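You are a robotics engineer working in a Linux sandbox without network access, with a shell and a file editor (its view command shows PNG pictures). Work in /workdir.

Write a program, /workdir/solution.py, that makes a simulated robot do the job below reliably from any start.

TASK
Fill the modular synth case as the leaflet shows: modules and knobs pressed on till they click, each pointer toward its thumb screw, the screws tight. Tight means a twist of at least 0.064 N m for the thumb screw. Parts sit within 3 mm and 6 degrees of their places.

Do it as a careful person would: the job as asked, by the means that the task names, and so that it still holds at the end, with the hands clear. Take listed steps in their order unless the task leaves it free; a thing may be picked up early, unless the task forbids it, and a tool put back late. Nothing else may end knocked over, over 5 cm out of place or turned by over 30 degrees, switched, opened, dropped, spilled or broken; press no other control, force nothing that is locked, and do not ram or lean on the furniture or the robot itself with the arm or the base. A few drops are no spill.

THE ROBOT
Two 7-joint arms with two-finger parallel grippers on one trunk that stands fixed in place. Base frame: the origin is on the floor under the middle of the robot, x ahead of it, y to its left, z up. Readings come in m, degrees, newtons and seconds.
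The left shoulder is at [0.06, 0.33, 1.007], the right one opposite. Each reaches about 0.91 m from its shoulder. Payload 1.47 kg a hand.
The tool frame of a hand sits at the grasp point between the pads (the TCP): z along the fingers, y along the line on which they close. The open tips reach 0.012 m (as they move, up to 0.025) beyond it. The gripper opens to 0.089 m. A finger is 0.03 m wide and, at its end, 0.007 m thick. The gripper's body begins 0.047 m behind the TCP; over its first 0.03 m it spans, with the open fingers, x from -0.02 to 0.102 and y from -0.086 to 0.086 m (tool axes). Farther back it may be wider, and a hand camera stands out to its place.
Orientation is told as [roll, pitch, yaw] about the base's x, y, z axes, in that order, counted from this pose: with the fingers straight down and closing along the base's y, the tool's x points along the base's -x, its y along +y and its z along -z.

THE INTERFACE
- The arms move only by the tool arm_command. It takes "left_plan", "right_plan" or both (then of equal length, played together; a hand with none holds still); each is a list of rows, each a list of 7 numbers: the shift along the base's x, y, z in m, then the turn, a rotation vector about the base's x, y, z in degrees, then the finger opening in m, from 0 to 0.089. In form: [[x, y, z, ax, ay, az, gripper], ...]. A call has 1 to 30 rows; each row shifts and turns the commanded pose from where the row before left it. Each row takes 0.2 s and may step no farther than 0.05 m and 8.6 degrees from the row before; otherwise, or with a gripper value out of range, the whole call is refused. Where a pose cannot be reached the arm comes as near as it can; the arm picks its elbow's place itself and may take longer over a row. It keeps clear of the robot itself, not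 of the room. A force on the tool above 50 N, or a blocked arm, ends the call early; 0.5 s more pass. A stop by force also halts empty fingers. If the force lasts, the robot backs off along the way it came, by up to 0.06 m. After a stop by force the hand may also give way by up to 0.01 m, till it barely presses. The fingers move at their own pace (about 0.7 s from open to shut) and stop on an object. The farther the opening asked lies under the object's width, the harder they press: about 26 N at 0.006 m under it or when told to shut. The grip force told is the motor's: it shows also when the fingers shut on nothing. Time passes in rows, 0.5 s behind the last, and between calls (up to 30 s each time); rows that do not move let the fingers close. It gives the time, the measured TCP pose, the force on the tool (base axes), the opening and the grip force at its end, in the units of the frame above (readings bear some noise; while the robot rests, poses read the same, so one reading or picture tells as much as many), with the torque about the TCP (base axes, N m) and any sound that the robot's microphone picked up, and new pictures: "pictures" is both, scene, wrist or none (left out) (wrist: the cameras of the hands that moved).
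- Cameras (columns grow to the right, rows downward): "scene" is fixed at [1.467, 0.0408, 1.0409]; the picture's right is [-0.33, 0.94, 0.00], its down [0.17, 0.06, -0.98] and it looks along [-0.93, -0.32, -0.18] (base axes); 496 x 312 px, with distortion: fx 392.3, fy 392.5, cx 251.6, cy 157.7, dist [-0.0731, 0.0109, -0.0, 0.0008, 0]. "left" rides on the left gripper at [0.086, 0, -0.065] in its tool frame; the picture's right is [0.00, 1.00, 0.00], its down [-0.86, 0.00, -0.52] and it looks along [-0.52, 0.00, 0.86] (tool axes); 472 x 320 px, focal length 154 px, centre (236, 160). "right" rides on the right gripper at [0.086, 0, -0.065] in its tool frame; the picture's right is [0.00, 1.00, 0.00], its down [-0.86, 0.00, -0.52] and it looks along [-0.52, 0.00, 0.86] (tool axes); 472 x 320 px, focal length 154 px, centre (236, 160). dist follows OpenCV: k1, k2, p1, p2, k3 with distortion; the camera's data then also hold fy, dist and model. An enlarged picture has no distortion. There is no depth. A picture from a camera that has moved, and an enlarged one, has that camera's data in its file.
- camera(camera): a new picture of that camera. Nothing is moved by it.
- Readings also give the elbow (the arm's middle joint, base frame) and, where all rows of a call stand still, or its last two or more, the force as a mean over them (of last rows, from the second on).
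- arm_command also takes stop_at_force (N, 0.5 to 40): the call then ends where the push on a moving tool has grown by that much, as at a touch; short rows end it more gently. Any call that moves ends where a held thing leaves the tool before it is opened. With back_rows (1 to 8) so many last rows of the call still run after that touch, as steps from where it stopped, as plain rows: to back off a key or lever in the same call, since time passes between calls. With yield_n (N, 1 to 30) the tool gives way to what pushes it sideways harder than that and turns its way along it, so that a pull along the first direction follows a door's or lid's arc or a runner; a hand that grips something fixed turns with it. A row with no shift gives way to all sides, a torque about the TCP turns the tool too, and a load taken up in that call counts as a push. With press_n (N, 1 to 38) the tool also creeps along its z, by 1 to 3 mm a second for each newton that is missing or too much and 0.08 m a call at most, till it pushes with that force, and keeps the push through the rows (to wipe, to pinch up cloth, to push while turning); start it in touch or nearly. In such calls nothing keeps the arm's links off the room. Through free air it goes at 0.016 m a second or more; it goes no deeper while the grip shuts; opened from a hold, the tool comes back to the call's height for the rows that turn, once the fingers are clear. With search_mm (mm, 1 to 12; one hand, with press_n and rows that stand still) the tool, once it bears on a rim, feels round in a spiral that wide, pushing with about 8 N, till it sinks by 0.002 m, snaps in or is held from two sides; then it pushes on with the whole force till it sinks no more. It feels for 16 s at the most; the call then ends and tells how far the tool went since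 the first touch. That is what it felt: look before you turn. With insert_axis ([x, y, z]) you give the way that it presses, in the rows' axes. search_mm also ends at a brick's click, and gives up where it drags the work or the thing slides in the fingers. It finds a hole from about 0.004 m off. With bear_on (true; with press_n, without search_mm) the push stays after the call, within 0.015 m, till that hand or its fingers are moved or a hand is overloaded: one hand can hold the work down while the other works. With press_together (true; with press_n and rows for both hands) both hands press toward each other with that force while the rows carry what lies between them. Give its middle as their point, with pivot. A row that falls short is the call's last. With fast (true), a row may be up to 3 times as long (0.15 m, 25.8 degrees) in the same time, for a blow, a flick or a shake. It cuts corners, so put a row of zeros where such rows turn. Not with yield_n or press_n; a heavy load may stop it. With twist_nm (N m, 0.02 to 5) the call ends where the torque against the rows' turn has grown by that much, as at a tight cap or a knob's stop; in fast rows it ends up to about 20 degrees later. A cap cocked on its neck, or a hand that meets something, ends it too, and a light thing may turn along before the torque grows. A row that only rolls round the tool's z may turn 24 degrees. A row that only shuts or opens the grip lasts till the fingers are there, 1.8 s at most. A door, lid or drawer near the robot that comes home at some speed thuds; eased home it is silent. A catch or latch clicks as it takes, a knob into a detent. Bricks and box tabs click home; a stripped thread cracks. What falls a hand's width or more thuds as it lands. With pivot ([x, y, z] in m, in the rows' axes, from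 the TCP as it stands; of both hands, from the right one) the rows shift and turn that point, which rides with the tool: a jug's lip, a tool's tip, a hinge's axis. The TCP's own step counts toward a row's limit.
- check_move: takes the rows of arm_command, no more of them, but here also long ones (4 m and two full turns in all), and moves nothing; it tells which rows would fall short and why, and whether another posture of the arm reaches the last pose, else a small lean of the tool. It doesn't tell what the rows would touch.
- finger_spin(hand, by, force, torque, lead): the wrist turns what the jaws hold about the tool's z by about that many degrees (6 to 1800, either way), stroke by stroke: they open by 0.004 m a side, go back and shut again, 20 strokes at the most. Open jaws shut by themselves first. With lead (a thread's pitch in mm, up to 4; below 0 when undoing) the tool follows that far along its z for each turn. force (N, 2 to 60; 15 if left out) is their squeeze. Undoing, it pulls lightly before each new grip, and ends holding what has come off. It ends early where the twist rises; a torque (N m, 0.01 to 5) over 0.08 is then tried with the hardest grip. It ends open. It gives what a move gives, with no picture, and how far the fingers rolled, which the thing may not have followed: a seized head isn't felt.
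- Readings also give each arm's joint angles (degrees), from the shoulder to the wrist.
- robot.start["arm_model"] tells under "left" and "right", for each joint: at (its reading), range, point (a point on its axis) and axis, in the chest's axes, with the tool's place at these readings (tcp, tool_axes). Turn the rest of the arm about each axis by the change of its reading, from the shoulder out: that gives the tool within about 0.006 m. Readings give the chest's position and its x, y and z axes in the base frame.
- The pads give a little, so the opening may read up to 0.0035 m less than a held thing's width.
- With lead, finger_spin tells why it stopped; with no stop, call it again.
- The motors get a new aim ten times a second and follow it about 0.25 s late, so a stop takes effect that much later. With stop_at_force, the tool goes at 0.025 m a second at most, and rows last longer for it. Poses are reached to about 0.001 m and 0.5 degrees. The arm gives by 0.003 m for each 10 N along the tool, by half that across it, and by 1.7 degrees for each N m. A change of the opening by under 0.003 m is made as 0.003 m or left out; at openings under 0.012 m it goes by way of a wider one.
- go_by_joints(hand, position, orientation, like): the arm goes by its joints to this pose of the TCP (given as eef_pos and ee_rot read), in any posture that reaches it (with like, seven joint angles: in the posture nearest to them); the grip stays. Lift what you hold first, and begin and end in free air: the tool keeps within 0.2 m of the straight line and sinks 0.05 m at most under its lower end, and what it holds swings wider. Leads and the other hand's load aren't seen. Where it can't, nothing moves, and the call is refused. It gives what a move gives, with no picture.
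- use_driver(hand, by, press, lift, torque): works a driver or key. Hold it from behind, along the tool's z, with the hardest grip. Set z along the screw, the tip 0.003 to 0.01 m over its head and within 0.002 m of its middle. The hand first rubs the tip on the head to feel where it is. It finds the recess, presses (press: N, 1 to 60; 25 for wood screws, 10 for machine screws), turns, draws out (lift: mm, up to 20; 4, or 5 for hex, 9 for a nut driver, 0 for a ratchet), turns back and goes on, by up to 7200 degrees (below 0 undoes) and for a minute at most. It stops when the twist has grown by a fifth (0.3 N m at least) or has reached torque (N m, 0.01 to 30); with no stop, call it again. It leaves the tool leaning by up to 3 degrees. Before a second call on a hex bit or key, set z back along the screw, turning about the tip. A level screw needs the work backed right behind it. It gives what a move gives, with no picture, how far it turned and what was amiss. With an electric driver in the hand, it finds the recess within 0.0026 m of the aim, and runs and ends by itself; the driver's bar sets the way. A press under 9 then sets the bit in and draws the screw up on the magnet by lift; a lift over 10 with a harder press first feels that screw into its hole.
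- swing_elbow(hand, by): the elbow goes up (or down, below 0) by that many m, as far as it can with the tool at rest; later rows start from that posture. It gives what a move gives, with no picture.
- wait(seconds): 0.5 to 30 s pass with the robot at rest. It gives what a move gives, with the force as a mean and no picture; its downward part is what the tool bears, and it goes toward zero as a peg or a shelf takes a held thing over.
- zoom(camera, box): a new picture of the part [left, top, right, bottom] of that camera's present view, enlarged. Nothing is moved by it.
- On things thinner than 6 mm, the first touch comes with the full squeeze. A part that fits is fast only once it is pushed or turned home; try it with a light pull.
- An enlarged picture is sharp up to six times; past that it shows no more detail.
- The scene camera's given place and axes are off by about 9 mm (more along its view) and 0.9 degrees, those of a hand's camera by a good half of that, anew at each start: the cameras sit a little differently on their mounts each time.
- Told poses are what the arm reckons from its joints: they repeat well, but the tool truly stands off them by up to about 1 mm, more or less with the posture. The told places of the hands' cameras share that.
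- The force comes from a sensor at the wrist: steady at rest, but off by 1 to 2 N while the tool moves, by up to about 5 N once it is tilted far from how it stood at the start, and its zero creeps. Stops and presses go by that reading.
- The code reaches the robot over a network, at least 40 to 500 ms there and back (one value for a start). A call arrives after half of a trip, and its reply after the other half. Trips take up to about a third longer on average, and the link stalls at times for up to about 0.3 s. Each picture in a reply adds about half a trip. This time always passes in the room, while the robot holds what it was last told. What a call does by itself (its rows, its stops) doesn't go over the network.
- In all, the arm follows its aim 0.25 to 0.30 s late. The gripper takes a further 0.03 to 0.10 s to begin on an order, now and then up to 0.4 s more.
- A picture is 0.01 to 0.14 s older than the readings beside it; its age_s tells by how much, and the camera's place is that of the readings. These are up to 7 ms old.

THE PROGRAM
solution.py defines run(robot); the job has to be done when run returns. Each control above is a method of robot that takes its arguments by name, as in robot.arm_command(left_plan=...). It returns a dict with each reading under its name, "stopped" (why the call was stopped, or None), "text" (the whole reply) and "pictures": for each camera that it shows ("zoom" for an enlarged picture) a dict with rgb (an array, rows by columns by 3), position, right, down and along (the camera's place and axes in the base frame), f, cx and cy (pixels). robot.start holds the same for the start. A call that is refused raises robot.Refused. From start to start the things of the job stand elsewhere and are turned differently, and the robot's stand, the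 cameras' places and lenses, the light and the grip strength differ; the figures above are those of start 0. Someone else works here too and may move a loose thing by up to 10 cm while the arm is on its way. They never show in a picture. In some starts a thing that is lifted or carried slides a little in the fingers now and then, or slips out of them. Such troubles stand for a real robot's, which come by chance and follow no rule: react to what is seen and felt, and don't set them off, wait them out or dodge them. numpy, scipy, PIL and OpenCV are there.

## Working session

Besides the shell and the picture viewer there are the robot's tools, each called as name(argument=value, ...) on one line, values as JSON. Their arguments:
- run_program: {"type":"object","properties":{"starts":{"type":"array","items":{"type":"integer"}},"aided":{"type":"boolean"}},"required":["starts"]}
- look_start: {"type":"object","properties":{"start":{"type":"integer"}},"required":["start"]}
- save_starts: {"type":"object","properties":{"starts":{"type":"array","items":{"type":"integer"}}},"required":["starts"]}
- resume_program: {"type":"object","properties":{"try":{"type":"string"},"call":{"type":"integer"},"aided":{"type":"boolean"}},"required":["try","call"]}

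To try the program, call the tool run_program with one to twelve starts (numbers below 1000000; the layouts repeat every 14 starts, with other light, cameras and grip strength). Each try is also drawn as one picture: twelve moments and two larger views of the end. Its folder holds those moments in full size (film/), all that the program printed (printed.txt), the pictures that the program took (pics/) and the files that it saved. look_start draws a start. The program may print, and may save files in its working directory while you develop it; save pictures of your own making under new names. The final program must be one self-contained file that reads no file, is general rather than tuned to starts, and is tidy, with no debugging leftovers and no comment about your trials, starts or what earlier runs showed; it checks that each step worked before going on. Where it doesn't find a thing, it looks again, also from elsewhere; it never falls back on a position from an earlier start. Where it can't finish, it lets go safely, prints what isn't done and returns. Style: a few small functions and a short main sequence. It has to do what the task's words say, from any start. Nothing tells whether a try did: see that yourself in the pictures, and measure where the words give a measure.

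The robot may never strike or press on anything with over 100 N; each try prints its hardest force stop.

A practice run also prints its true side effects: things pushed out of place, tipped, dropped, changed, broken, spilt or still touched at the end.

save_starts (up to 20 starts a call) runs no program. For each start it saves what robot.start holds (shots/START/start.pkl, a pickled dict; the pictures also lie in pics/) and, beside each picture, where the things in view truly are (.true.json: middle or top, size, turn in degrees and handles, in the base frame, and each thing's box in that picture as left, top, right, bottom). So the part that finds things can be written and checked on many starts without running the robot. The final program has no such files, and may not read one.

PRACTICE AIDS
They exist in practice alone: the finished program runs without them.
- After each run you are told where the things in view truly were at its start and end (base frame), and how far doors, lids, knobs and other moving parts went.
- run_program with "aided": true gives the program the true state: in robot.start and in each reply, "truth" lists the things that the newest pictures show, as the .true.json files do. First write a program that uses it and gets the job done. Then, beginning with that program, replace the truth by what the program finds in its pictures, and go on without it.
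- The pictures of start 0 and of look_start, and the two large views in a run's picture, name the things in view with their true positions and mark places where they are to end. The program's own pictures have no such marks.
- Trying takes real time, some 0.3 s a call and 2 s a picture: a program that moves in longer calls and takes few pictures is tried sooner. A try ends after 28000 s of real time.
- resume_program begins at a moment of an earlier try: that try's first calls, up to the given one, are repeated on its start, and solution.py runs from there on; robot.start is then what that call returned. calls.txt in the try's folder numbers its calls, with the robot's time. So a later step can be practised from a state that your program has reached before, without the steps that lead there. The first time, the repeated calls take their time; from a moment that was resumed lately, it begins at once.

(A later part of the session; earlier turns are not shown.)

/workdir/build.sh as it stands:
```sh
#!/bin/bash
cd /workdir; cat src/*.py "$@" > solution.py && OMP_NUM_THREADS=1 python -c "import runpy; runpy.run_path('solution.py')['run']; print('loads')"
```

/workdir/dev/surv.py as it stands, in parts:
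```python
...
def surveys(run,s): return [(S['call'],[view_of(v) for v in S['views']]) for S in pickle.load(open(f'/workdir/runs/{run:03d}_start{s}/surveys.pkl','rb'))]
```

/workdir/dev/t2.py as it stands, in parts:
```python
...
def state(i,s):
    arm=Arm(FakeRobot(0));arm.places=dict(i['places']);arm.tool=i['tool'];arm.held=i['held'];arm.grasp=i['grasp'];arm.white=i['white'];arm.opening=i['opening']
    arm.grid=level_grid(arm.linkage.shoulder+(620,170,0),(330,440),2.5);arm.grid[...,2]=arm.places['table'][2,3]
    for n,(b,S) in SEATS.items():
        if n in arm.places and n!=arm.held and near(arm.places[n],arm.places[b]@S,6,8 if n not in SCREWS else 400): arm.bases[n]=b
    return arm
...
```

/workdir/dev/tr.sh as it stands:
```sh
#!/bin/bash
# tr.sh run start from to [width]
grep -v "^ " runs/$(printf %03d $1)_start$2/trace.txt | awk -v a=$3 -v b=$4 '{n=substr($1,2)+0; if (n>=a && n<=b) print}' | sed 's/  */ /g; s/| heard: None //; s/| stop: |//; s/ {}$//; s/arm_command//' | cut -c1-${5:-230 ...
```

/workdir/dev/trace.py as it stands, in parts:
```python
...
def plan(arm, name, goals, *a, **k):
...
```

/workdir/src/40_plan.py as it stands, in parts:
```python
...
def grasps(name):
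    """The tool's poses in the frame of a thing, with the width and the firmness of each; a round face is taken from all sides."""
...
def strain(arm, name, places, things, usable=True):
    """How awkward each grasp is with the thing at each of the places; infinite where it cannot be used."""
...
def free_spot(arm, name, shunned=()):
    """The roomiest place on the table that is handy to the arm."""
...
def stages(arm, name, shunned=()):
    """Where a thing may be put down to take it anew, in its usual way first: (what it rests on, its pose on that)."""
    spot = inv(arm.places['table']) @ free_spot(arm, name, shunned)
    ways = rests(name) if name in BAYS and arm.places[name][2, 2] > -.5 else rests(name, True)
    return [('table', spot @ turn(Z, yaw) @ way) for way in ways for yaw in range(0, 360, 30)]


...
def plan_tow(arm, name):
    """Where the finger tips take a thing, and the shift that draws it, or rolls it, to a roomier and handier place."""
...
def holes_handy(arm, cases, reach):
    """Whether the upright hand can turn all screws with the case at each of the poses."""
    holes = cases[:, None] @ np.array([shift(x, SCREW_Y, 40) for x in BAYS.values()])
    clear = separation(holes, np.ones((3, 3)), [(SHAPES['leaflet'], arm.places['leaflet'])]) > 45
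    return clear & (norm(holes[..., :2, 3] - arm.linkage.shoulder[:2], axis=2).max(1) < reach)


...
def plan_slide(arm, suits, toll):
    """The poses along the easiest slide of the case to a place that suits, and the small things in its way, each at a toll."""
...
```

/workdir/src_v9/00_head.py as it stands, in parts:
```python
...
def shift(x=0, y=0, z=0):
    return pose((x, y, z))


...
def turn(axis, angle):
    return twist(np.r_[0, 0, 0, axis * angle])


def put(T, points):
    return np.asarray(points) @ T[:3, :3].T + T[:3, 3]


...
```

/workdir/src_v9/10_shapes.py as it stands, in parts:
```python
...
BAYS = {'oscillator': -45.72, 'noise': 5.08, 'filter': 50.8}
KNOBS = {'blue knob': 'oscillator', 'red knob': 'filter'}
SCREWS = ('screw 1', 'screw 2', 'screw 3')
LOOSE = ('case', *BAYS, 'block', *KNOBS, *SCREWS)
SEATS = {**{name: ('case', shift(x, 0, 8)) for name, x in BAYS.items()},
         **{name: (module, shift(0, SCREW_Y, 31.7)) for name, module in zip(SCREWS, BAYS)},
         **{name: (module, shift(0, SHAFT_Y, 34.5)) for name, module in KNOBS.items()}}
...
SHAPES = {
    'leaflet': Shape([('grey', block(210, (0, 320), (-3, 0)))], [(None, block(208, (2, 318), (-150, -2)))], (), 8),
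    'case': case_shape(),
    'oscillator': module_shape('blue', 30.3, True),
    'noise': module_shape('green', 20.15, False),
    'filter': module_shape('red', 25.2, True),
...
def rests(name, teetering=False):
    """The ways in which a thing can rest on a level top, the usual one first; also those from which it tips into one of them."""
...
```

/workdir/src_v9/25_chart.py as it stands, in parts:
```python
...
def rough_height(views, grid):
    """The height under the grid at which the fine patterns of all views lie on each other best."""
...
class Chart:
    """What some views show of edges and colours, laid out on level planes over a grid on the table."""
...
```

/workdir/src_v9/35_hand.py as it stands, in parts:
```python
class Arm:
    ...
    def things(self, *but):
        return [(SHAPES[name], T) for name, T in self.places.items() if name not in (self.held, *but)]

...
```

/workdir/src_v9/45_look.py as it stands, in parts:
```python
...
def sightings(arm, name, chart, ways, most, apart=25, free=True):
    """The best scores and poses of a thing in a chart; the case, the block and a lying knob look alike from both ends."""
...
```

run_program(starts=[600,601,602,603,604,605,606,607,608,609,610,611])

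```text
start 600: the program ran to its end; ended at 2890 s after 1196 calls; force stops 0; side effects: none; picture: runs/044_start600/film.png
truly, at the start (base frame, m): modular synth case middle [0.806, -0.001, 0.752], turned -16.0 degrees; oscillator module middle [0.61, 0.059, 0.756], turned -5.0 degrees; noise module middle [0.758, -0.179, 0.75], turned -84.0 degrees; filter module middle [0.492, 0.068, 0.756], turned -27.0 degrees; thumb screw middle [0.619, -0.159, 0.738], turned -10.0 degrees; thumb screw middle [0.567, -0.109, 0.738], turned 11.0 degrees; thumb screw middle [0.633, -0.228, 0.738], turned -41.0 degrees; blue knob middle [0.431, -0.086, 0.738], turned 108.0 degrees; red knob middle [0.623, -0.094, 0.738], turned -123.0 degrees; screw block middle [0.525, -0.172, 0.738], turned 180.0 degrees; modular synth leaflet middle [0.69, -0.384, 0.863], turned 180.0 degrees
truly, at the end (base frame, m): modular synth case middle [0.603, 0.044, 0.752], turned -18.0 degrees; oscillator module middle [0.559, 0.058, 0.765], turned -18.0 degrees; noise module middle [0.608, 0.043, 0.764], turned -18.0 degrees; filter module middle [0.651, 0.029, 0.765], turned -18.0 degrees; thumb screw middle [0.519, -0.028, 0.738], turned 121.0 degrees; thumb screw middle [0.49, -0.173, 0.748], turned 91.0 degrees; thumb screw middle [0.525, -0.173, 0.748], turned 106.0 degrees; blue knob middle [0.431, -0.086, 0.738], turned 108.0 degrees; red knob middle [0.623, -0.094, 0.738], turned -123.0 degrees; screw block middle [0.526, -0.172, 0.738], turned -180.0 degrees; modular synth leaflet middle [0.69, -0.384, 0.863], turned 180.0 degrees
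Stopped, as the screw 1 was taken anew too often. Not done: screw 1, screw 2, screw 3, blue knob, red knob
{'oscillator': [0.4, -0.1, 0.1], 'noise': [-0.0, -0.4, -0.0], 'filter': [1.0, -0.2, -0.1]}
troubles: ['[359] DROP scr', '[359] dropped', '[481] draw 33', '[520] DROP scr', '[520] dropped', '[563] draw 5', '[670] the screw 1 was taken anew too often', '[780] the screw 1 was taken anew too often', '[894] the screw 1 was taken anew too often', '[998] the screw 1 was taken anew too often', '[1100] the screw 1 was taken anew too often', '[1189] the screw 1 was taken anew too often'] clock 2889.8 calls 1196

start 601: the program ran to its end; ended at 2356 s after 1224 calls; force stops 0; side effects: none; picture: runs/044_start601/film.png
truly, at the start (base frame, m): modular synth case middle [0.754, -0.237, 0.752], turned 5.0 degrees; oscillator module middle [0.585, -0.052, 0.756], turned -159.0 degrees; noise module middle [0.928, -0.292, 0.756], turned 168.0 degrees; filter module middle [0.463, -0.048, 0.756], turned 172.0 degrees; thumb screw middle [0.589, -0.324, 0.738], turned -157.0 degrees; thumb screw middle [0.483, -0.346, 0.738], turned -39.0 degrees; thumb screw middle [0.702, -0.03, 0.738], turned 175.0 degrees; blue knob middle [0.734, -0.345, 0.738], turned -174.0 degrees; red knob middle [0.425, -0.405, 0.738], turned 32.0 degrees; screw block middle [0.525, -0.272, 0.738], turned 180.0 degrees; modular synth leaflet middle [0.692, -0.475, 0.863], turned -180.0 degrees
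truly, at the end (base frame, m): modular synth case middle [0.759, -0.228, 0.752], turned 20.0 degrees; oscillator module middle [0.716, -0.244, 0.764], turned 20.0 degrees; noise module middle [0.764, -0.226, 0.764], turned 20.0 degrees; filter module middle [0.807, -0.211, 0.764], turned 20.0 degrees; thumb screw middle [0.697, -0.192, 0.773], turned -58.0 degrees; thumb screw middle [0.744, -0.174, 0.773], turned -73.0 degrees; thumb screw middle [0.787, -0.158, 0.773], turned 102.0 degrees; blue knob middle [0.71, -0.227, 0.781], turned 21.0 degrees; red knob middle [0.8, -0.194, 0.781], turned 21.0 degrees; screw block middle [0.521, -0.271, 0.738], turned 179.0 degrees; modular synth leaflet middle [0.692, -0.475, 0.863], turned -180.0 degrees
{'oscillator': [0.2, 0.1, 0.5], 'noise': [0.9, 0.2, 0.4], 'filter': [0.5, 0.1, 0.1], 'screw 1': [0.7, -0.0, -0.4], 'screw 2': [1.2, 1.0, -0.3], 'screw 3': [-0.2, 1.9, 0.0], 'blue knob': [0.1, -0.9, 0.3], 'red knob': [0.9, 0.7, 0.3]}
troubles: ['[259] DROP scr', '[259] dropped', '[424] DROP scr', '[424] dropped', '[530] DROP scr', '[530] dropped', '[699] the screw 3 was taken anew too often', '[802] draw 6', '[821] draw 3', '[996] DROP blu', '[996] dropped', '[1102] DROP red', '[1102] dropped', '[1116] draw 8', '[1157] the case is no longer where it was'] clock 2355.7 calls 1224

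start 602: the program ran to its end; ended at 2584 s after 1384 calls; force stops 0; side effects: none; picture: runs/044_start602/film.png
truly, at the start (base frame, m): modular synth case middle [0.759, -0.198, 0.752], turned -63.0 degrees; oscillator module middle [0.588, -0.245, 0.756], turned -178.0 degrees; noise module middle [0.921, -0.282, 0.756], turned 174.0 degrees; filter module middle [0.479, -0.23, 0.756], turned -155.0 degrees; thumb screw middle [0.628, -0.421, 0.738], turned -29.0 degrees; thumb screw middle [0.679, -0.392, 0.738], turned 66.0 degrees; thumb screw middle [0.579, -0.42, 0.738], turned 106.0 degrees; blue knob middle [0.499, -0.453, 0.738], turned 6.0 degrees; red knob middle [0.422, -0.411, 0.738], turned -91.0 degrees; screw block middle [0.525, -0.372, 0.738], turned 180.0 degrees
truly, at the end (base frame, m): modular synth case middle [0.711, -0.185, 0.752], turned -62.0 degrees; oscillator module middle [0.69, -0.145, 0.764], turned -62.0 degrees; noise module middle [0.713, -0.19, 0.764], turned -63.0 degrees; filter module middle [0.735, -0.23, 0.764], turned -62.0 degrees; thumb screw middle [0.572, -0.139, 0.74], turned 86.0 degrees; thumb screw middle [0.526, -0.374, 0.748], turned -113.0 degrees; thumb screw middle [0.49, -0.373, 0.748], turned -100.0 degrees; blue knob middle [0.499, -0.453, 0.738], turned 6.0 degrees; red knob middle [0.422, -0.411, 0.738], turned -91.0 degrees; screw block middle [0.525, -0.373, 0.738], turned -180.0 degrees
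Stopped, as the screw 1 was not found. Not done: screw 1, screw 2, screw 3, blue knob, red knob
{'oscillator': [-0.4, 0.1, 0.1], 'noise': [-0.0, 0.1, -0.3], 'filter': [-0.0, -0.2, 0.2]}
troubles: ['[293] DROP scr', '[293] dropped', '[399] DROP scr', '[399] dropped', '[530] draw 12', '[567] DROP scr', '[567] dropped', '[671] the screw 1 is no longer where it was', '[781] the fingers did not get the screw 1', '[984] the screw 1 is no longer where it was', '[1085] the screw 1 is no longer where it was', '[1177] draw 6', '[1277] the screw 1 was not found', '[1376] the screw 1 was not found'] clock 2583.7 calls 1384

start 603: the program ran to its end; ended at 1726 s after 1119 calls; force stops 0; side effects: none; picture: runs/044_start603/film.png
truly, at the start (base frame, m): modular synth case middle [0.744, -0.173, 0.752], turned -169.0 degrees; oscillator module middle [0.559, -0.117, 0.756], turned -179.0 degrees; noise module middle [0.93, -0.301, 0.756], turned -180.0 degrees; filter module middle [0.486, -0.121, 0.756], turned -180.0 degrees; thumb screw middle [0.475, -0.331, 0.738], turned 64.0 degrees; thumb screw middle [0.589, -0.328, 0.738], turned -140.0 degrees; thumb screw middle [0.528, -0.02, 0.738], turned -18.0 degrees; blue knob middle [0.772, -0.345, 0.738], turned -62.0 degrees; red knob middle [0.708, -0.346, 0.738], turned 49.0 degrees; modular synth leaflet middle [0.69, -0.484, 0.863], turned 180.0 degrees; screw block middle [0.525, -0.272, 0.738], turned 180.0 degrees
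truly, at the end (base frame, m): modular synth case middle [0.705, -0.171, 0.752], turned -175.0 degrees; oscillator module middle [0.75, -0.166, 0.764], turned -175.0 degrees; noise module middle [0.7, -0.171, 0.764], turned -175.0 degrees; filter module middle [0.654, -0.175, 0.764], turned -175.0 degrees; thumb screw middle [0.525, -0.273, 0.748], turned 60.0 degrees; thumb screw middle [0.58, -0.223, 0.74], turned 100.0 degrees; thumb screw middle [0.489, -0.273, 0.748], turned -116.0 degrees; blue knob middle [0.772, -0.345, 0.738], turned -62.0 degrees; red knob middle [0.708, -0.346, 0.738], turned 49.0 degrees; screw block middle [0.525, -0.272, 0.738], turned 180.0 degrees; modular synth leaflet middle [0.69, -0.484, 0.863], turned 180.0 degrees
Stopped, as the screw 1 was not found. Not done: screw 1, screw 2, screw 3, blue knob, red knob
{'oscillator': [-0.2, 0.1, -0.1], 'noise': [0.7, 0.1, 0.5], 'filter': [-0.4, -0.2, -0.6]}
troubles: ['[274] DROP scr', '[274] dropped', '[408] DROP scr', '[408] dropped', '[500] draw 7', '[537] DROP scr', '[537] dropped', '[634] the screw 1 was not found', '[724] the screw 1 was not found', '[826] the screw 1 was not found', '[917] the screw 1 was not found', '[1019] the screw 1 was not found', '[1112] the screw 1 was not found'] clock 1725.5 calls 1119

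start 604: the program ran to its end; ended at 2527 s after 1284 calls; force stops 0; side effects: none; picture: runs/044_start604/film.png
truly, at the start (base frame, m): modular synth case middle [0.776, -0.121, 0.752], turned -180.0 degrees; oscillator module middle [0.617, 0.033, 0.756], turned -167.0 degrees; noise module middle [0.74, -0.263, 0.75], turned 90.0 degrees; filter module middle [0.502, 0.093, 0.756], turned -146.0 degrees; thumb screw middle [0.502, -0.28, 0.738], turned 21.0 degrees; thumb screw middle [0.606, -0.133, 0.738], turned -29.0 degrees; thumb screw middle [0.44, -0.231, 0.738], turned 97.0 degrees; blue knob middle [0.608, -0.268, 0.738], turned 128.0 degrees; red knob middle [0.57, -0.082, 0.738], turned 95.0 degrees; screw block middle [0.525, -0.222, 0.738], turned 180.0 degrees; modular synth leaflet middle [0.709, -0.43, 0.863], turned 179.0 degrees
truly, at the end (base frame, m): modular synth case middle [0.714, -0.112, 0.752], turned 166.0 degrees; oscillator module middle [0.759, -0.123, 0.764], turned 166.0 degrees; noise module middle [0.709, -0.111, 0.764], turned 166.0 degrees; filter module middle [0.665, -0.1, 0.764], turned 167.0 degrees; thumb screw middle [0.696, -0.165, 0.773], turned -66.0 degrees; thumb screw middle [0.745, -0.177, 0.773], turned -155.0 degrees; thumb screw middle [0.652, -0.154, 0.773], turned 16.0 degrees; blue knob middle [0.754, -0.14, 0.781], turned 166.0 degrees; red knob middle [0.661, -0.118, 0.781], turned 166.0 degrees; screw block middle [0.525, -0.222, 0.738], turned 180.0 degrees; modular synth leaflet middle [0.709, -0.43, 0.863], turned 179.0 degrees
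{'oscillator': [-0.2, -0.0, -0.3], 'noise': [0.3, 0.2, -0.0], 'filter': [0.2, 0.0, -0.2], 'screw 1': [1.3, -1.4, -0.1], 'screw 2': [0.7, -0.3, -0.1], 'screw 3': [1.2, -1.2, 0.0], 'blue knob': [-0.0, -0.1, -0.6], 'red knob': [1.2, 0.1, 0.1]}
troubles: ['[240] DROP scr', '[240] dropped', '[369] DROP scr', '[369] dropped', '[513] draw 9', '[534] draw 3', '[662] DROP scr', '[662] dropped', '[703] draw 6', '[837] DROP blu', '[837] dropped', '[860] the blue knob is no longer where it was', '[878] the blue knob is no longer where it was', '[892] draw 6', '[971] DROP red', '[971] dropped', '[978] draw 5', '[1084] a move was stopped in row 3 : the held thing left the tool', '[1152] there is no room to turn the hand', '[1159] a move was stopped in row 5 : the held thing left the tool'] clock 2527.0 calls 1284

start 605: the program ran to its end; ended at 3241 s after 1327 calls; force stops 0; side effects: none; picture: runs/044_start605/film.png
truly, at the start (base frame, m): modular synth case middle [0.741, -0.107, 0.752], turned 2.0 degrees; oscillator module middle [0.569, -0.068, 0.756], turned -177.0 degrees; noise module middle [0.71, -0.235, 0.75], turned 87.0 degrees; filter module middle [0.489, -0.065, 0.756], turned -176.0 degrees; thumb screw middle [0.832, -0.312, 0.738], turned -153.0 degrees; thumb screw middle [0.56, -0.341, 0.738], turned -165.0 degrees; thumb screw middle [0.471, -0.328, 0.738], turned -176.0 degrees; blue knob middle [0.441, -0.37, 0.738], turned 97.0 degrees; red knob middle [0.722, -0.298, 0.738], turned 63.0 degrees; screw block middle [0.525, -0.272, 0.738], turned 180.0 degrees; modular synth leaflet middle [0.69, -0.484, 0.863], turned 180.0 degrees
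truly, at the end (base frame, m): modular synth case middle [0.651, -0.151, 0.752], turned 1.0 degrees; oscillator module middle [0.605, -0.153, 0.764], turned 2.0 degrees; noise module middle [0.656, -0.151, 0.764], turned 1.0 degrees; filter module middle [0.701, -0.15, 0.764], turned 2.0 degrees; thumb screw middle [0.488, -0.273, 0.748], turned 114.0 degrees; thumb screw middle [0.603, -0.097, 0.773], turned -52.0 degrees; thumb screw middle [0.598, -0.053, 0.738], turned 93.0 degrees; blue knob middle [0.441, -0.37, 0.738], turned 97.0 degrees; red knob middle [0.722, -0.298, 0.738], turned 63.0 degrees; screw block middle [0.525, -0.272, 0.738], turned -180.0 degrees; modular synth leaflet middle [0.69, -0.484, 0.863], turned 180.0 degrees
Stopped, as the screw 2 was taken anew too often. Not done: screw 2, screw 3, blue knob, red knob
{'oscillator': [0.4, 0.2, -0.2], 'noise': [0.9, -0.2, 0.0], 'filter': [0.0, -0.1, -0.0], 'screw 1': [1.4, 0.3, 0.1]}
troubles: ['[308] DROP scr', '[308] dropped', '[540] DROP scr', '[540] dropped', '[661] draw 12', '[741] DROP scr', '[741] dropped', '[780] draw 6', '[860] the screw 2 was taken anew too often', '[950] the screw 2 was taken anew too often', '[1044] the screw 2 was taken anew too often', '[1137] the screw 2 was taken anew too often', '[1230] the screw 2 was taken anew too often', '[1320] the screw 2 was taken anew too often'] clock 3240.5 calls 1327

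start 606: the program ran to its end; ended at 2088 s after 1079 calls; force stops 0; side effects: none; picture: runs/044_start606/film.png
truly, at the start (base frame, m): modular synth case middle [0.701, -0.111, 0.752], turned -88.0 degrees; oscillator module middle [0.571, -0.016, 0.756], turned -7.0 degrees; noise module middle [0.871, -0.128, 0.75], turned -143.0 degrees; filter module middle [0.455, -0.067, 0.756], turned -179.0 degrees; thumb screw middle [0.416, -0.309, 0.738], turned 3.0 degrees; thumb screw middle [0.445, -0.227, 0.738], turned 63.0 degrees; thumb screw middle [0.594, -0.159, 0.738], turned -13.0 degrees; blue knob middle [0.555, -0.234, 0.738], turned -62.0 degrees; red knob middle [0.601, -0.246, 0.738], turned -94.0 degrees; screw block middle [0.525, -0.172, 0.738], turned 180.0 degrees; modular synth leaflet middle [0.69, -0.384, 0.863], turned 180.0 degrees
truly, at the end (base frame, m): modular synth case middle [0.692, -0.097, 0.752], turned -72.0 degrees; oscillator module middle [0.678, -0.053, 0.764], turned -72.0 degrees; noise module middle [0.693, -0.101, 0.764], turned -72.0 degrees; filter module middle [0.707, -0.145, 0.764], turned -72.0 degrees; thumb screw middle [0.731, -0.036, 0.773], turned 104.0 degrees; thumb screw middle [0.761, -0.128, 0.773], turned -53.0 degrees; thumb screw middle [0.747, -0.084, 0.773], turned 178.0 degrees; blue knob middle [0.695, -0.048, 0.781], turned -72.0 degrees; red knob middle [0.724, -0.139, 0.781], turned -72.0 degrees; screw block middle [0.523, -0.172, 0.738], turned 180.0 degrees; modular synth leaflet middle [0.69, -0.384, 0.863], turned 180.0 degrees
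{'oscillator': [-0.1, 0.1, 0.3], 'noise': [0.0, 0.3, 0.5], 'filter': [-0.5, 0.5, -0.2], 'screw 1': [1.0, -0.0, -0.1], 'screw 2': [1.0, -0.2, -0.1], 'screw 3': [1.0, 0.1, 0.2], 'blue knob': [1.3, -0.1, 0.0], 'red knob': [0.9, 0.1, -1.1]}
troubles: ['[316] DROP scr', '[316] dropped', '[417] DROP scr', '[417] dropped', '[580] DROP scr', '[580] dropped', '[687] draw 8', '[873] DROP blu', '[873] dropped', '[994] DROP red', '[994] dropped', '[1010] draw 6'] clock 2088.5 calls 1079

start 607: the program ran to its end; ended at 3186 s after 1740 calls; force stops 0; side effects: none; picture: runs/044_start607/film.png
truly, at the start (base frame, m): modular synth case middle [0.702, -0.209, 0.752], turned -97.0 degrees; oscillator module middle [0.558, -0.258, 0.756], turned 178.0 degrees; noise module middle [0.906, -0.16, 0.75], turned 165.0 degrees; filter module middle [0.457, -0.199, 0.756], turned -157.0 degrees; thumb screw middle [0.438, -0.4, 0.738], turned 27.0 degrees; thumb screw middle [0.47, -0.304, 0.738], turned -146.0 degrees; thumb screw middle [0.729, -0.389, 0.738], turned 85.0 degrees; blue knob middle [0.49, -0.42, 0.738], turned 94.0 degrees; red knob middle [0.573, -0.455, 0.738], turned 151.0 degrees; screw block middle [0.525, -0.372, 0.738], turned 180.0 degrees; modular synth leaflet middle [0.69, -0.584, 0.863], turned 180.0 degrees
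truly, at the end (base frame, m): modular synth case middle [0.684, -0.21, 0.752], turned -97.0 degrees; oscillator module middle [0.689, -0.164, 0.764], turned -97.0 degrees; noise module middle [0.683, -0.214, 0.764], turned -97.0 degrees; filter module middle [0.677, -0.26, 0.764], turned -97.0 degrees; thumb screw middle [0.6, -0.26, 0.74], turned 95.0 degrees; thumb screw middle [0.525, -0.373, 0.748], turned 91.0 degrees; thumb screw middle [1.014, -0.466, 0.738], turned 161.0 degrees; blue knob middle [0.49, -0.42, 0.738], turned 94.0 degrees; red knob middle [0.573, -0.455, 0.738], turned 151.0 degrees; screw block middle [0.525, -0.372, 0.738], turned 180.0 degrees
Stopped, as the screw 1 was not found. Not done: screw 1, screw 2, screw 3, blue knob, red knob
{'oscillator': [0.3, 0.2, -0.0], 'noise': [0.3, 0.2, 0.6], 'filter': [-0.2, 0.7, 0.3]}
troubles: ['[108] the oscillator is no longer where it was', '[395] DROP scr', '[395] dropped', '[504] the screw 3 was not found', '[601] the screw 3 is out of reach', '[698] the screw 3 is out of reach', '[798] the screw 3 is out of reach', '[891] the screw 3 is out of reach', '[985] the screw 3 was not found', '[994] draw 4', '[1032] DROP scr', '[1032] dropped', '[1247] the screw 1 was not found', '[1350] the screw 1 was not found', '[1447] the screw 1 was not found', '[1543] the screw 1 was not found', '[1639] the screw 1 was not found', '[1733] the screw 1 was not found'] clock 3185.7 calls 1740

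start 608: the program ran to its end; ended at 2413 s after 1084 calls; force stops 0; side effects: none; picture: runs/044_start608/film.png
truly, at the start (base frame, m): modular synth case middle [0.748, -0.2, 0.752], turned -168.0 degrees; oscillator module middle [0.553, -0.169, 0.756], turned 177.0 degrees; noise module middle [0.929, -0.27, 0.756], turned 180.0 degrees; filter module middle [0.491, 0.006, 0.756], turned 157.0 degrees; thumb screw middle [0.532, -0.349, 0.738], turned -129.0 degrees; thumb screw middle [0.578, -0.329, 0.738], turned 161.0 degrees; thumb screw middle [0.718, -0.078, 0.738], turned -29.0 degrees; blue knob middle [0.703, -0.348, 0.738], turned -123.0 degrees; red knob middle [0.419, -0.259, 0.738], turned 69.0 degrees; modular synth leaflet middle [0.69, -0.484, 0.863], turned 180.0 degrees; screw block middle [0.525, -0.272, 0.738], turned 180.0 degrees
truly, at the end (base frame, m): modular synth case middle [0.713, -0.183, 0.752], turned 180.0 degrees; oscillator module middle [0.758, -0.183, 0.764], turned 179.0 degrees; noise module middle [0.708, -0.183, 0.764], turned 180.0 degrees; filter module middle [0.662, -0.183, 0.764], turned 180.0 degrees; thumb screw middle [0.758, -0.239, 0.773], turned 62.0 degrees; thumb screw middle [0.707, -0.239, 0.773], turned -97.0 degrees; thumb screw middle [0.662, -0.238, 0.773], turned -59.0 degrees; blue knob middle [0.758, -0.201, 0.781], turned 179.0 degrees; red knob middle [0.662, -0.201, 0.781], turned 180.0 degrees; screw block middle [0.525, -0.273, 0.738], turned 180.0 degrees; modular synth leaflet middle [0.69, -0.484, 0.863], turned 180.0 degrees
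{'oscillator': [-0.6, 0.0, -0.9], 'noise': [0.0, -0.1, 0.1], 'filter': [0.8, 0.3, -0.1], 'screw 1': [0.8, -0.3, 0.2], 'screw 2': [0.5, -0.1, -0.1], 'screw 3': [0.4, -0.0, 0.2], 'blue knob': [0.7, 0.7, 0.1], 'red knob': [0.9, 1.2, 0.2]}
troubles: ['[201] DROP scr', '[201] dropped', '[349] DROP scr', '[349] dropped', '[397] draw 6', '[529] DROP scr', '[529] dropped', '[568] draw 6', '[649] draw 12', '[814] DROP blu', '[814] dropped', '[920] DROP red', '[920] dropped'] clock 2412.6 calls 1084

start 609: the program ran to its end; ended at 1979 s after 1021 calls; force stops 0; side effects: none; picture: runs/044_start609/film.png
truly, at the start (base frame, m): modular synth case middle [0.77, -0.239, 0.752], turned -92.0 degrees; oscillator module middle [0.568, -0.139, 0.756], turned 3.0 degrees; noise module middle [0.906, -0.2, 0.75], turned -7.0 degrees; filter module middle [0.471, -0.165, 0.756], turned 165.0 degrees; thumb screw middle [0.478, -0.323, 0.738], turned 15.0 degrees; thumb screw middle [0.631, -0.186, 0.738], turned 101.0 degrees; thumb screw middle [0.69, -0.072, 0.738], turned 136.0 degrees; blue knob middle [0.521, -0.347, 0.738], turned 7.0 degrees; red knob middle [0.665, -0.142, 0.738], turned -16.0 degrees; screw block middle [0.525, -0.272, 0.738], turned 180.0 degrees; modular synth leaflet middle [0.69, -0.484, 0.863], turned 180.0 degrees
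truly, at the end (base frame, m): modular synth case middle [0.689, -0.24, 0.752], turned -91.0 degrees; oscillator module middle [0.691, -0.194, 0.764], turned -91.0 degrees; noise module middle [0.689, -0.245, 0.764], turned -91.0 degrees; filter module middle [0.688, -0.291, 0.764], turned -92.0 degrees; thumb screw middle [0.611, -0.268, 0.741], turned 83.0 degrees; thumb screw middle [0.525, -0.273, 0.748], turned 111.0 degrees; thumb screw middle [0.489, -0.272, 0.748], turned -179.0 degrees; blue knob middle [0.521, -0.347, 0.738], turned 7.0 degrees; red knob middle [0.757, -0.379, 0.738], turned -40.0 degrees; screw block middle [0.525, -0.272, 0.738], turned 180.0 degrees; modular synth leaflet middle [0.69, -0.486, 0.863], turned -180.0 degrees
Stopped, as the screw 1 was not found. Not done: screw 1, screw 2, screw 3, blue knob, red knob
{'oscillator': [0.1, 0.7, 0.1], 'noise': [-0.3, 0.2, 0.5], 'filter': [-0.6, 0.1, -0.4]}
troubles: ['[243] DROP scr', '[243] dropped', '[290] draw 6', '[375] DROP scr', '[375] dropped', '[449] the hand met something on its way to the screw 3', '[542] DROP red', '[542] dropped', '[549] draw 16', '[584] DROP scr', '[584] dropped', '[670] the screw 1 was not found', '[756] the screw 1 was not found', '[841] the screw 1 was not found', '[928] the screw 1 was not found', '[1014] the screw 1 was not found'] clock 1978.8 calls 1021

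start 610: the program did not end by itself; ended at 706 s after 440 calls; force stops 0; side effects: none; picture: runs/044_start610/film.png
truly, at the start (base frame, m): modular synth case middle [0.726, -0.079, 0.752], turned 77.0 degrees; oscillator module middle [0.583, -0.073, 0.756], turned 176.0 degrees; noise module middle [0.87, -0.296, 0.75], turned 112.0 degrees; filter module middle [0.458, -0.156, 0.756], turned 170.0 degrees; thumb screw middle [0.556, 0.036, 0.738], turned 178.0 degrees; thumb screw middle [0.632, -0.282, 0.738], turned -8.0 degrees; thumb screw middle [0.761, -0.349, 0.738], turned -48.0 degrees; blue knob middle [0.726, -0.268, 0.738], turned 171.0 degrees; red knob middle [0.626, -0.339, 0.738], turned 124.0 degrees; screw block middle [0.525, -0.272, 0.738], turned 180.0 degrees; modular synth leaflet middle [0.7, -0.484, 0.863], turned 180.0 degrees
truly, at the end (base frame, m): modular synth case middle [0.726, -0.079, 0.752], turned 77.0 degrees; oscillator module middle [0.716, -0.124, 0.764], turned 77.0 degrees; noise module middle [0.728, -0.074, 0.765], turned 77.0 degrees; filter module middle [0.738, -0.03, 0.765], turned 77.0 degrees; thumb screw middle [0.56, -0.273, 0.748], turned 42.0 degrees; thumb screw middle [0.574, -0.095, 0.74], turned -48.0 degrees; thumb screw middle [0.761, -0.349, 0.738], turned -48.0 degrees; blue knob middle [0.726, -0.268, 0.738], turned 171.0 degrees; red knob middle [0.626, -0.339, 0.738], turned 124.0 degrees; screw block middle [0.524, -0.272, 0.738], turned 180.0 degrees; modular synth leaflet middle [0.7, -0.484, 0.863], turned 180.0 degrees

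start 611: the program ran to its end; ended at 3350 s after 1077 calls; force stops 0; side effects: none; picture: runs/044_start611/film.png
truly, at the start (base frame, m): modular synth case middle [0.738, -0.287, 0.752], turned 180.0 degrees; oscillator module middle [0.566, -0.255, 0.756], turned -180.0 degrees; noise module middle [0.919, -0.25, 0.75], turned 6.0 degrees; filter module middle [0.493, -0.234, 0.756], turned -179.0 degrees; thumb screw middle [0.731, -0.411, 0.738], turned 6.0 degrees; thumb screw middle [0.664, -0.411, 0.738], turned -109.0 degrees; thumb screw middle [0.536, -0.44, 0.738], turned -113.0 degrees; blue knob middle [0.614, -0.442, 0.738], turned 61.0 degrees; red knob middle [0.698, -0.061, 0.738], turned -40.0 degrees; screw block middle [0.525, -0.372, 0.738], turned 180.0 degrees; modular synth leaflet middle [0.688, -0.578, 0.863], turned 178.0 degrees
truly, at the end (base frame, m): modular synth case middle [0.718, -0.286, 0.752], turned -179.0 degrees; oscillator module middle [0.764, -0.285, 0.764], turned -179.0 degrees; noise module middle [0.713, -0.286, 0.764], turned -179.0 degrees; filter module middle [0.667, -0.287, 0.764], turned -179.0 degrees; thumb screw middle [0.569, -0.241, 0.738], turned 48.0 degrees; thumb screw middle [0.525, -0.373, 0.748], turned 62.0 degrees; thumb screw middle [0.489, -0.372, 0.748], turned 77.0 degrees; blue knob middle [0.614, -0.442, 0.738], turned 61.0 degrees; red knob middle [0.698, -0.061, 0.738], turned -40.0 degrees; screw block middle [0.525, -0.372, 0.738], turned 180.0 degrees
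Stopped, as the screw 1 was taken anew too often. Not done: screw 1, screw 2, screw 3, blue knob, red knob
{'oscillator': [-0.1, 0.0, -0.7], 'noise': [0.2, -0.1, 0.4], 'filter': [0.3, 0.2, 0.5]}
troubles: ['[344] DROP scr', '[344] dropped', '[390] draw 6', '[448] draw 8', '[486] DROP scr', '[486] dropped', '[607] the screw 1 was taken anew too often', '[703] the screw 1 was taken anew too often', '[795] the screw 1 was taken anew too often', '[884] the screw 1 was taken anew too often', '[975] the screw 1 was taken anew too often', '[1070] the screw 1 was taken anew too often'] clock 3349.6 calls 1077
```

```bash
cd /workdir; ls runs/044_start610; tail -5 runs/044_start610/calls.txt | cut -c1-250; cat runs/044_start610/printed.txt | tail; dev/tr.sh 44 600 520 700 170 | grep -v -E "let_go|yield_n" | head -70
```

```text
calls.txt
film
film.png
pics
printed.txt
solution.py
436 691.4 s zoom
437 691.5 s zoom
438 703.9 s arm_command
439 705.7 s arm_command
440 705.8 s zoom
[520 t855] DROP screw 1 [529.2 -30.5 729.3] [528.8 -30.9 826.7]
[520 t855] !! TROUBLE dropped
[520 t855] recover q [ 39. 26. -8. 106. 4. 48. 0.]
[524 t860] fasten screw 1 q [ 39. 24. -8. 106. 4. 51. 0.]
[524 t860] stand screw 1 q [ 39. 24. -8. 106. 4. 51. 0.]
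[524 t860] locate block q [ 39. 24. -8. 106. 4. 51. 0.]
[527 t863] fit 153 block 1.00 [ 525.4 -171.2 737.1] d [ 0. 0.9 0.1 0. 0. -0.1]
[527 t863] locate screw 1 q [ 32. 5. -13. 129. 2. 46. -2.]
[532 t870] fit 154 screw 1 0.47 [557.6 -21.3 776.7] d [ 28.8 9.5 2.3 51.7 -78.8 52.2]
[536 t876] fit 155 screw 1 0.49 [537.3 -13.8 776.7] d [ 8.5 17. 2.3 119.2 -16.2 119.4]
[536 t876] survey q [ 41. 6. -4. 128. -18. 37. 4.]
[543 t884] SWING [ 27. -9. -23. 113. -4. 66. 3.] [ 3. -8. 0. 113. -0. 65. -0.] dev 1.0 room 8.0 leaf 8.0
[543 t886] * go_by_joints {} | stop: F [-0.4, -0.5, 0.1] T [0.06, -0.08, 0.02] p [0.5392, -0.3049, 1.0619] w 0.01 q [3.5, -7.9, -0.5, 112.7, 0.0, 65.4, -0.1]
[552 t894] SWING [ 20. 12. 12. 102. -5. 32. 3.] [ 28. 12. 3. 101. -2. 32. 1.] dev 1.0 room 45.0 leaf 45.0
[552 t895] * go_by_joints {} | stop: F [0.6, -1.7, -0.4] T [0.22, 0.02, 0.16] p [0.6239, 0.0126, 1.061] w 0.01 q [24.9, 11.7, 7.0, 101.5, -2.6, 31.8, 1.6]
[563 t924] fit 156 screw 1 0.81 [517.1 -37.7 737. ] d [ 2.1 2.3 -2.5 -35.3 83.2 15.9]
[563 t924] plan screw 1 none
[563 t924] draw_case q [ 31. 10. 11. 130. -26. 34. 75.]
[570 t959] SWING [ 16. 39. 22. 86. -16. 58. -27.] [ 33. 37. 0. 87. -0. 56. -36.] dev 7.0 room 19.0 leaf 79.0
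[570 t960] * go_by_joints {} | stop: F [0.1, -0.5, 0.6] T [0.05, 0.0, 0.02] p [0.5813, 0.0072, 0.8394] w 0.01 q [31.9, 36.6, 1.3, 87.0, -0.8, 56.5, -35.8]
[575 t965] fit 157 noise 0.89 [588.6 28.1 763.3] d [-0.6 -0.4 0. -0. 0. 0.7]
[578 t971] *  {} | stop: F [-10.7, -8.9, 5.9] T [-0.08, 0.19, 0.27] p [0.6008, 0.0233, 0.7953] w 0.0259 q [32.0, 46.1, 1.8, 78.3, -1.8, 56.5, -36.5]
[580 t974] *  {'stop_at_force': 25} | stop: stopped in row 5 : touch F [-3.4, -3.8, 0.6] T [0.05, 0.0, 0.17] p [0.6006, 0.0234, 0.7951] w 0.0259 q [31.7, 45.6, 2.1, 79.3,
[583 t978] locate screw 1 q [ 32. 43. 2. 79. -2. 58. -37.]
[590 t988] fit 158 screw 1 0.87 [517.1 -38. 737.1] d [-0. -0.3 0. 0. -0. -0.3]
[590 t988] plan screw 1 none
[590 t988] tow screw 1 q [ 60. 12. -19. 129. -16. 33. 67.]
[598 t1027] *  {'stop_at_force': 3} | stop: stopped in row 4 : touch F [-0.2, -0.3, 0.4] T [0.02, -0.02, 0.02] p [0.5138, -0.0407, 0.77] w 0.0 q [39.6, 29.6, -7.5, 112.1,
[602 t1033] locate screw 1 q [ 37. 27. -8. 112. 5. 42. -6.]
[608 t1041] fit 159 screw 1 0.86 [521.7 -45.2 737. ] d [-2.7 5.8 -0. -0. 0. -0.4]
[608 t1041] plan screw 1 none
[608 t1041] tow screw 1 q [ 58. 11. -18. 130. -16. 32. 67.]
[615 t1079] *  {'stop_at_force': 3} | stop: stopped in row 5 : touch F [0.1, -0.4, 0.9] T [0.02, 0.03, 0.02] p [0.5187, -0.0471, 0.77] w 0.0 q [38.8, 29.7, -7.6, 111.8, 5
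[619 t1084] locate screw 1 q [ 36. 27. -8. 112. 6. 41. -7.]
[625 t1093] fit 160 screw 1 0.74 [526.7 -52.9 736.9] d [-2.4 5.3 -0.1 -0. 0. -1.7]
[625 t1093] plan screw 1 none
[625 t1093] tow screw 1 q [ 57. 11. -19. 130. -16. 32. 67.]
[632 t1134] *  {'stop_at_force': 3} | stop: stopped in row 5 : touch F [0.4, -0.4, 0.5] T [0.05, 0.04, 0.02] p [0.5238, -0.0547, 0.7702] w 0.0 q [37.4, 29.6, -7.2, 111.9,
[636 t1140] locate screw 1 q [ 35. 27. -8. 112. 5. 42. -6.]
[642 t1148] fit 161 screw 1 0.84 [531.7 -61.3 737. ] d [-2.2 4.7 0.1 0. -0. -0.3]
[642 t1148] plan screw 1 none
[642 t1148] tow screw 1 q [ 56. 11. -18. 130. -16. 32. 67.]
[649 t1191] *  {'stop_at_force': 3} | stop: stopped in row 4 : touch F [0.6, -0.8, 0.9] T [0.11, 0.1, 0.02] p [0.5281, -0.0632, 0.77] w 0.0 q [36.9, 29.5, -7.5, 112.3, 5.
[653 t1197] locate screw 1 q [ 34. 27. -8. 112. 5. 41. -6.]
[659 t1205] fit 162 screw 1 0.88 [536.7 -69.1 737. ] d [-2.2 5.3 -0.1 0. -0. -0.2]
[659 t1205] plan screw 1 none
[659 t1205] tow screw 1 q [ 56. 11. -19. 130. -16. 32. 68.]
[666 t1248] *  {'stop_at_force': 3} | stop: stopped in row 5 : touch F [0.8, -1.3, 0.8] T [0.18, 0.12, 0.02] p [0.5341, -0.071, 0.7701] w 0.0 q [35.5, 29.8, -7.3, 111.8, 
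[670 t1253] !! TROUBLE the screw 1 was taken anew too often
[670 t1253] recover q [ 33. 27. -8. 112. 6. 42. -6.]
[674 t1258] fasten screw 1 q [ 33. 24. -8. 111. 5. 45. -6.]
[674 t1258] stand screw 1 q [ 33. 24. -8. 111. 5. 45. -6.]
[674 t1258] locate block q [ 33. 24. -8. 111. 5. 45. -6.]
[677 t1261] fit 163 block 1.00 [ 525.2 -171.5 736.9] d [-0.2 -0.3 -0.1 -0. -0. 0.1]
[677 t1261] locate screw 1 q [ 31. 5. -12. 129. 1. 46. -1.]
[682 t1268] fit 164 screw 1 0.86 [541.6 -77. 737. ] d [-2.3 5.2 0.1 0. -0. -0.4]
[682 t1268] plan screw 1 none
[682 t1268] tow screw 1 q [ 46. 11. -10. 129. -20. 33. 70.]
[689 t1311] *  {'stop_at_force': 3} | stop: stopped in row 4 : touch F [0.8, -1.5, 0.5] T [0.21, 0.08, 0.02] p [0.5379, -0.0795, 0.7703] w 0.0 q [26.8, 29.3, 0.9, 112.3, 
[693 t1317] locate screw 1 q [ 24. 27. 1. 112. -0. 41. -2.]
[699 t1325] fit 165 screw 1 0.88 [545.9 -84.3 737. ] d [-3.2 5.4 -0.1 -0. 0. 0.1]
[699 t1325] plan screw 1 none
[699 t1325] tow screw 1 q [ 44. 11. -9. 129. -20. 33. 70.]
```

```bash
cd /workdir && tail -40 runs/044_start610/calls.txt | awk '{printf "%s:%s:%s  ", $1,$2,$4}'; echo; ls -la --time-style=full-iso runs/044_start610/ runs/044_start609 runs/044_start611 | cut -c30-; ls -la --time-style=full-iso runs/044_start610/pics | tail -5; dmesg 2>/dev/null | tail -3; free -m
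```

```text
401:649.1:arm_command  402:650.1:arm_command  403:651.3:arm_command  404:653.1:arm_command  405:654.8:arm_command  406:656.4:arm_command  407:658.0:arm_command  408:658.1:zoom  409:659.9:arm_command  410:661.5:arm_command  411:663.2:arm_command  412:664.8:arm_command  413:664.9:zoom  414:667.1:arm_command  415:668.9:arm_command  416:670.5:arm_command  417:670.6:zoom  418:672.8:arm_command  419:674.4:arm_command  420:676.0:arm_command  421:676.1:zoom  422:676.2:zoom  423:678.3:arm_command  424:678.4:zoom  425:678.5:zoom  426:680.2:arm_command  427:681.8:arm_command  428:681.9:zoom  429:684.4:arm_command  430:684.5:zoom  431:686.3:arm_command  432:687.9:arm_command  433:688.0:zoom  434:689.7:arm_command  435:691.3:arm_command  436:691.4:zoom  437:691.5:zoom  438:703.9:arm_command  439:705.7:arm_command  440:705.8:zoom  


 4096 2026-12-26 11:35:50.518978256 +0000 .
12288 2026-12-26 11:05:47.970912374 +0000 ..
23346 1970-01-01 00:00:00.000000000 +0000 calls.txt
 4096 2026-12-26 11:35:46.186978098 +0000 film
36138 1970-01-01 00:00:00.000000000 +0000 film.png
81369 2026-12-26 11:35:19.070977107 +0000 ims.pkl
20480 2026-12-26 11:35:11.086976815 +0000 pics
  626 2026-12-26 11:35:19.010977104 +0000 printed.txt
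80459 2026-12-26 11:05:46.482839168 +0000 solution.py
74746 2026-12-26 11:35:19.441364261 +0000 surveys.pkl
43737 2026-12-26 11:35:19.019514557 +0000 trace.txt



 4096 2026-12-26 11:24:44.774953924 +0000 .
12288 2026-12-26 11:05:47.970912374 +0000 ..
 9803 1970-01-01 00:00:00.000000000 +0000 calls.txt
 4096 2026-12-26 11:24:40.330953761 +0000 film
84420 1970-01-01 00:00:00.000000000 +0000 film.png
 4096 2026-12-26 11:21:47.915952912 +0000 pics
    0 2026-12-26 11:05:38.498207014 +0000 printed.txt
80459 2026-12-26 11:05:38.222060560 +0000 solution.py



 4096 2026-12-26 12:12:03.867057690 +0000 .
12288 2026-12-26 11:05:47.970912374 +0000 ..
25456 1970-01-01 00:00:00.000000000 +0000 calls.txt
 4096 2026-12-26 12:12:03.479057676 +0000 film
49244 1970-01-01 00:00:00.000000000 +0000 film.png
12256 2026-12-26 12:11:24.595056255 +0000 ims.pkl
12288 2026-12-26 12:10:36.651054502 +0000 pics
  609 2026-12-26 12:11:24.587056254 +0000 printed.txt
80459 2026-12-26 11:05:47.978195509 +0000 solution.py
10983 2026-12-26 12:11:24.633999226 +0000 surveys.pkl
56689 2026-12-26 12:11:24.590670598 +0000 trace.txt
-rw-r--r-- 1 agent agent 168517 1970-01-01 00:00:00.000000000 +0000 480_zoom.png
-rw-r--r-- 1 agent agent    199 1970-01-01 00:00:00.000000000 +0000 481_zoom.json
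-rw-r--r-- 1 agent agent 176958 1970-01-01 00:00:00.000000000 +0000 481_zoom.png
-rw-r--r-- 1 agent agent    198 1970-01-01 00:00:00.000000000 +0000 484_zoom.json
-rw-r--r-- 1 agent agent 146096 1970-01-01 00:00:00.000000000 +0000 484_zoom.png
               total        used        free      shared  buff/cache   available
Mem:            3984         405        3227          13         605        3578
Swap:              0           0           0
```

View /workdir/runs/044_start610/film.png

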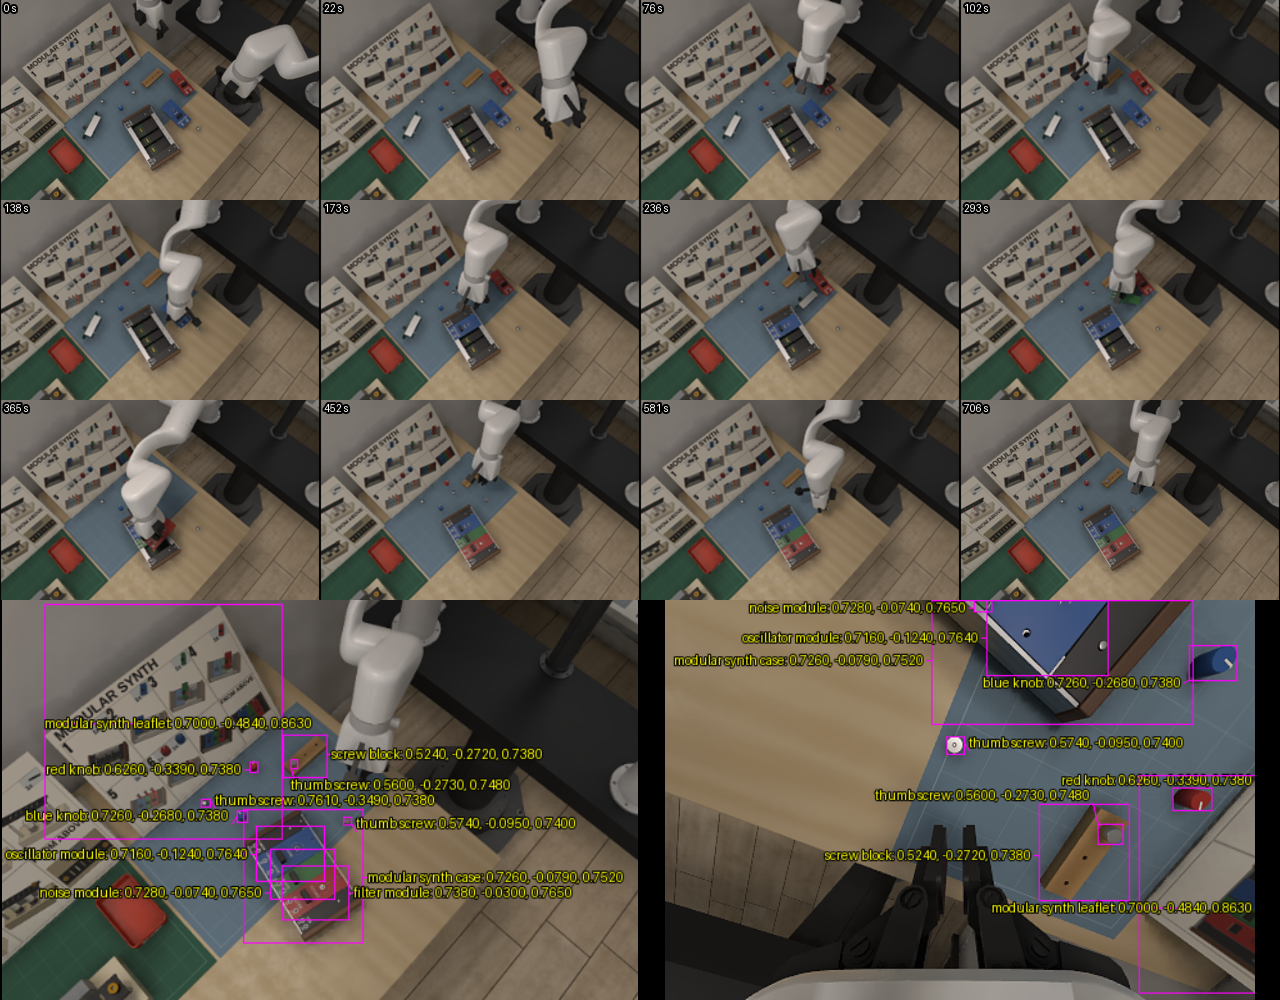

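```bash
cd /workdir && ./build.sh && cat > dev/t40.py <<'EOF'
from t2 import *
import tracemalloc,time,resource
rss=lambda:resource.getrusage(resource.RUSAGE_SELF).ru_maxrss//1024
print('rss',rss())
I=ims(42,506);a=[i for i in I.values() if i['name']=='noise' and not i['held']][-1]
first=[i for i in I.values() if i['name']=='noise' and all(n in i['places'] for n in LOOSE)][-8]
a=[i for i in I.values() if i['name']=='red knob' and all(n in i['places'] for n in LOOSE)][2]
a=[i for i in I.values() if i['name']=='oscillator' and i['held']][0]
arm=state(a,0);arm.held=None
arm.bench = ConvexHull(np.vstack([put(arm.places[name], SHAPES[name].corners) for name in LOOSE])[:, :2]).equations
views=surveys(42,506)[0][1];del I
print('rss',rss(),views[0].rgb.shape)
tracemalloc.start()
def m(label,f):
    tracemalloc.reset_peak();c0=tracemalloc.get_traced_memory()[0];t=time.time();r=f();c,p=tracemalloc.get_traced_memory()
    print(label,'peak',(p-c0)>>20,'kept',(c-c0)>>20,f'{time.time()-t:.1f}s',flush=True);return r
ch=m('chart',lambda:Chart(views,arm.grid,arm.white))
for n in('leaflet','case','screw 1'): m('sight '+n,lambda:sightings(arm,n,ch,rests(n),8))
del ch
m('rough',lambda:rough_height(views,arm.grid))
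for n in (*BAYS,*KNOBS,*SCREWS): m('grasps '+n,lambda:print(len(grasps(n)[0]),end=' '))
m('plan noise',lambda:plan(arm,'noise',[SEATS['noise']]))
m('plan screw',lambda:plan(arm,'screw 1',[('block', shift(z=16) @ shift(z=-3) @ turn(Z, a) @ turn(Y, 5) @ shift(z=4)) for a in range(0, 360, 15)]))
for n in('filter','red knob','screw 2'): m('stage '+n,lambda:strain(arm,n,[arm.places[b]@T for b,T in stages(arm,n)],arm.things(n)))
m('slide',lambda:plan_slide(arm,lambda cases: holes_handy(arm, cases, 900),150))
m('tow',lambda:plan_tow(arm,'filter'))
m('free',lambda:free_spot(arm,'filter'))
print('rss',rss())
EOF
cd dev && OMP_NUM_THREADS=1 python t40.py
```

```text
loads
rss 83
rss 113 (320, 472, 3)
chart peak 91 kept 54 2.4s
sight leaflet peak 188 kept 0 1.4s
sight case peak 124 kept 0 1.4s
sight screw 1 peak 224 kept 0 2.4s
rough peak 12 kept 0 3.2s
450 grasps oscillator peak 10 kept 0 13.8s
680 grasps noise peak 9 kept 0 9.8s
426 grasps filter peak 9 kept 0 13.2s
7916 grasps blue knob peak 11 kept 1 2.8s
7916 grasps red knob peak 11 kept 1 2.7s
7334 grasps screw 1 peak 9 kept 1 2.6s
7334 grasps screw 2 peak 9 kept 1 2.4s
7334 grasps screw 3 peak 9 kept 1 2.4s
plan noise peak 26 kept 0 4.3s
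plan screw peak 40 kept 0 1.3s
stage filter peak 15 kept 0 2.3s
stage red knob peak 163 kept 3 7.6s
stage screw 2 peak 115 kept 2 6.5s
slide peak 6 kept 1 2.0s
tow peak 42 kept 0 0.4s
free peak 0 kept 0 0.0s
rss 431
```

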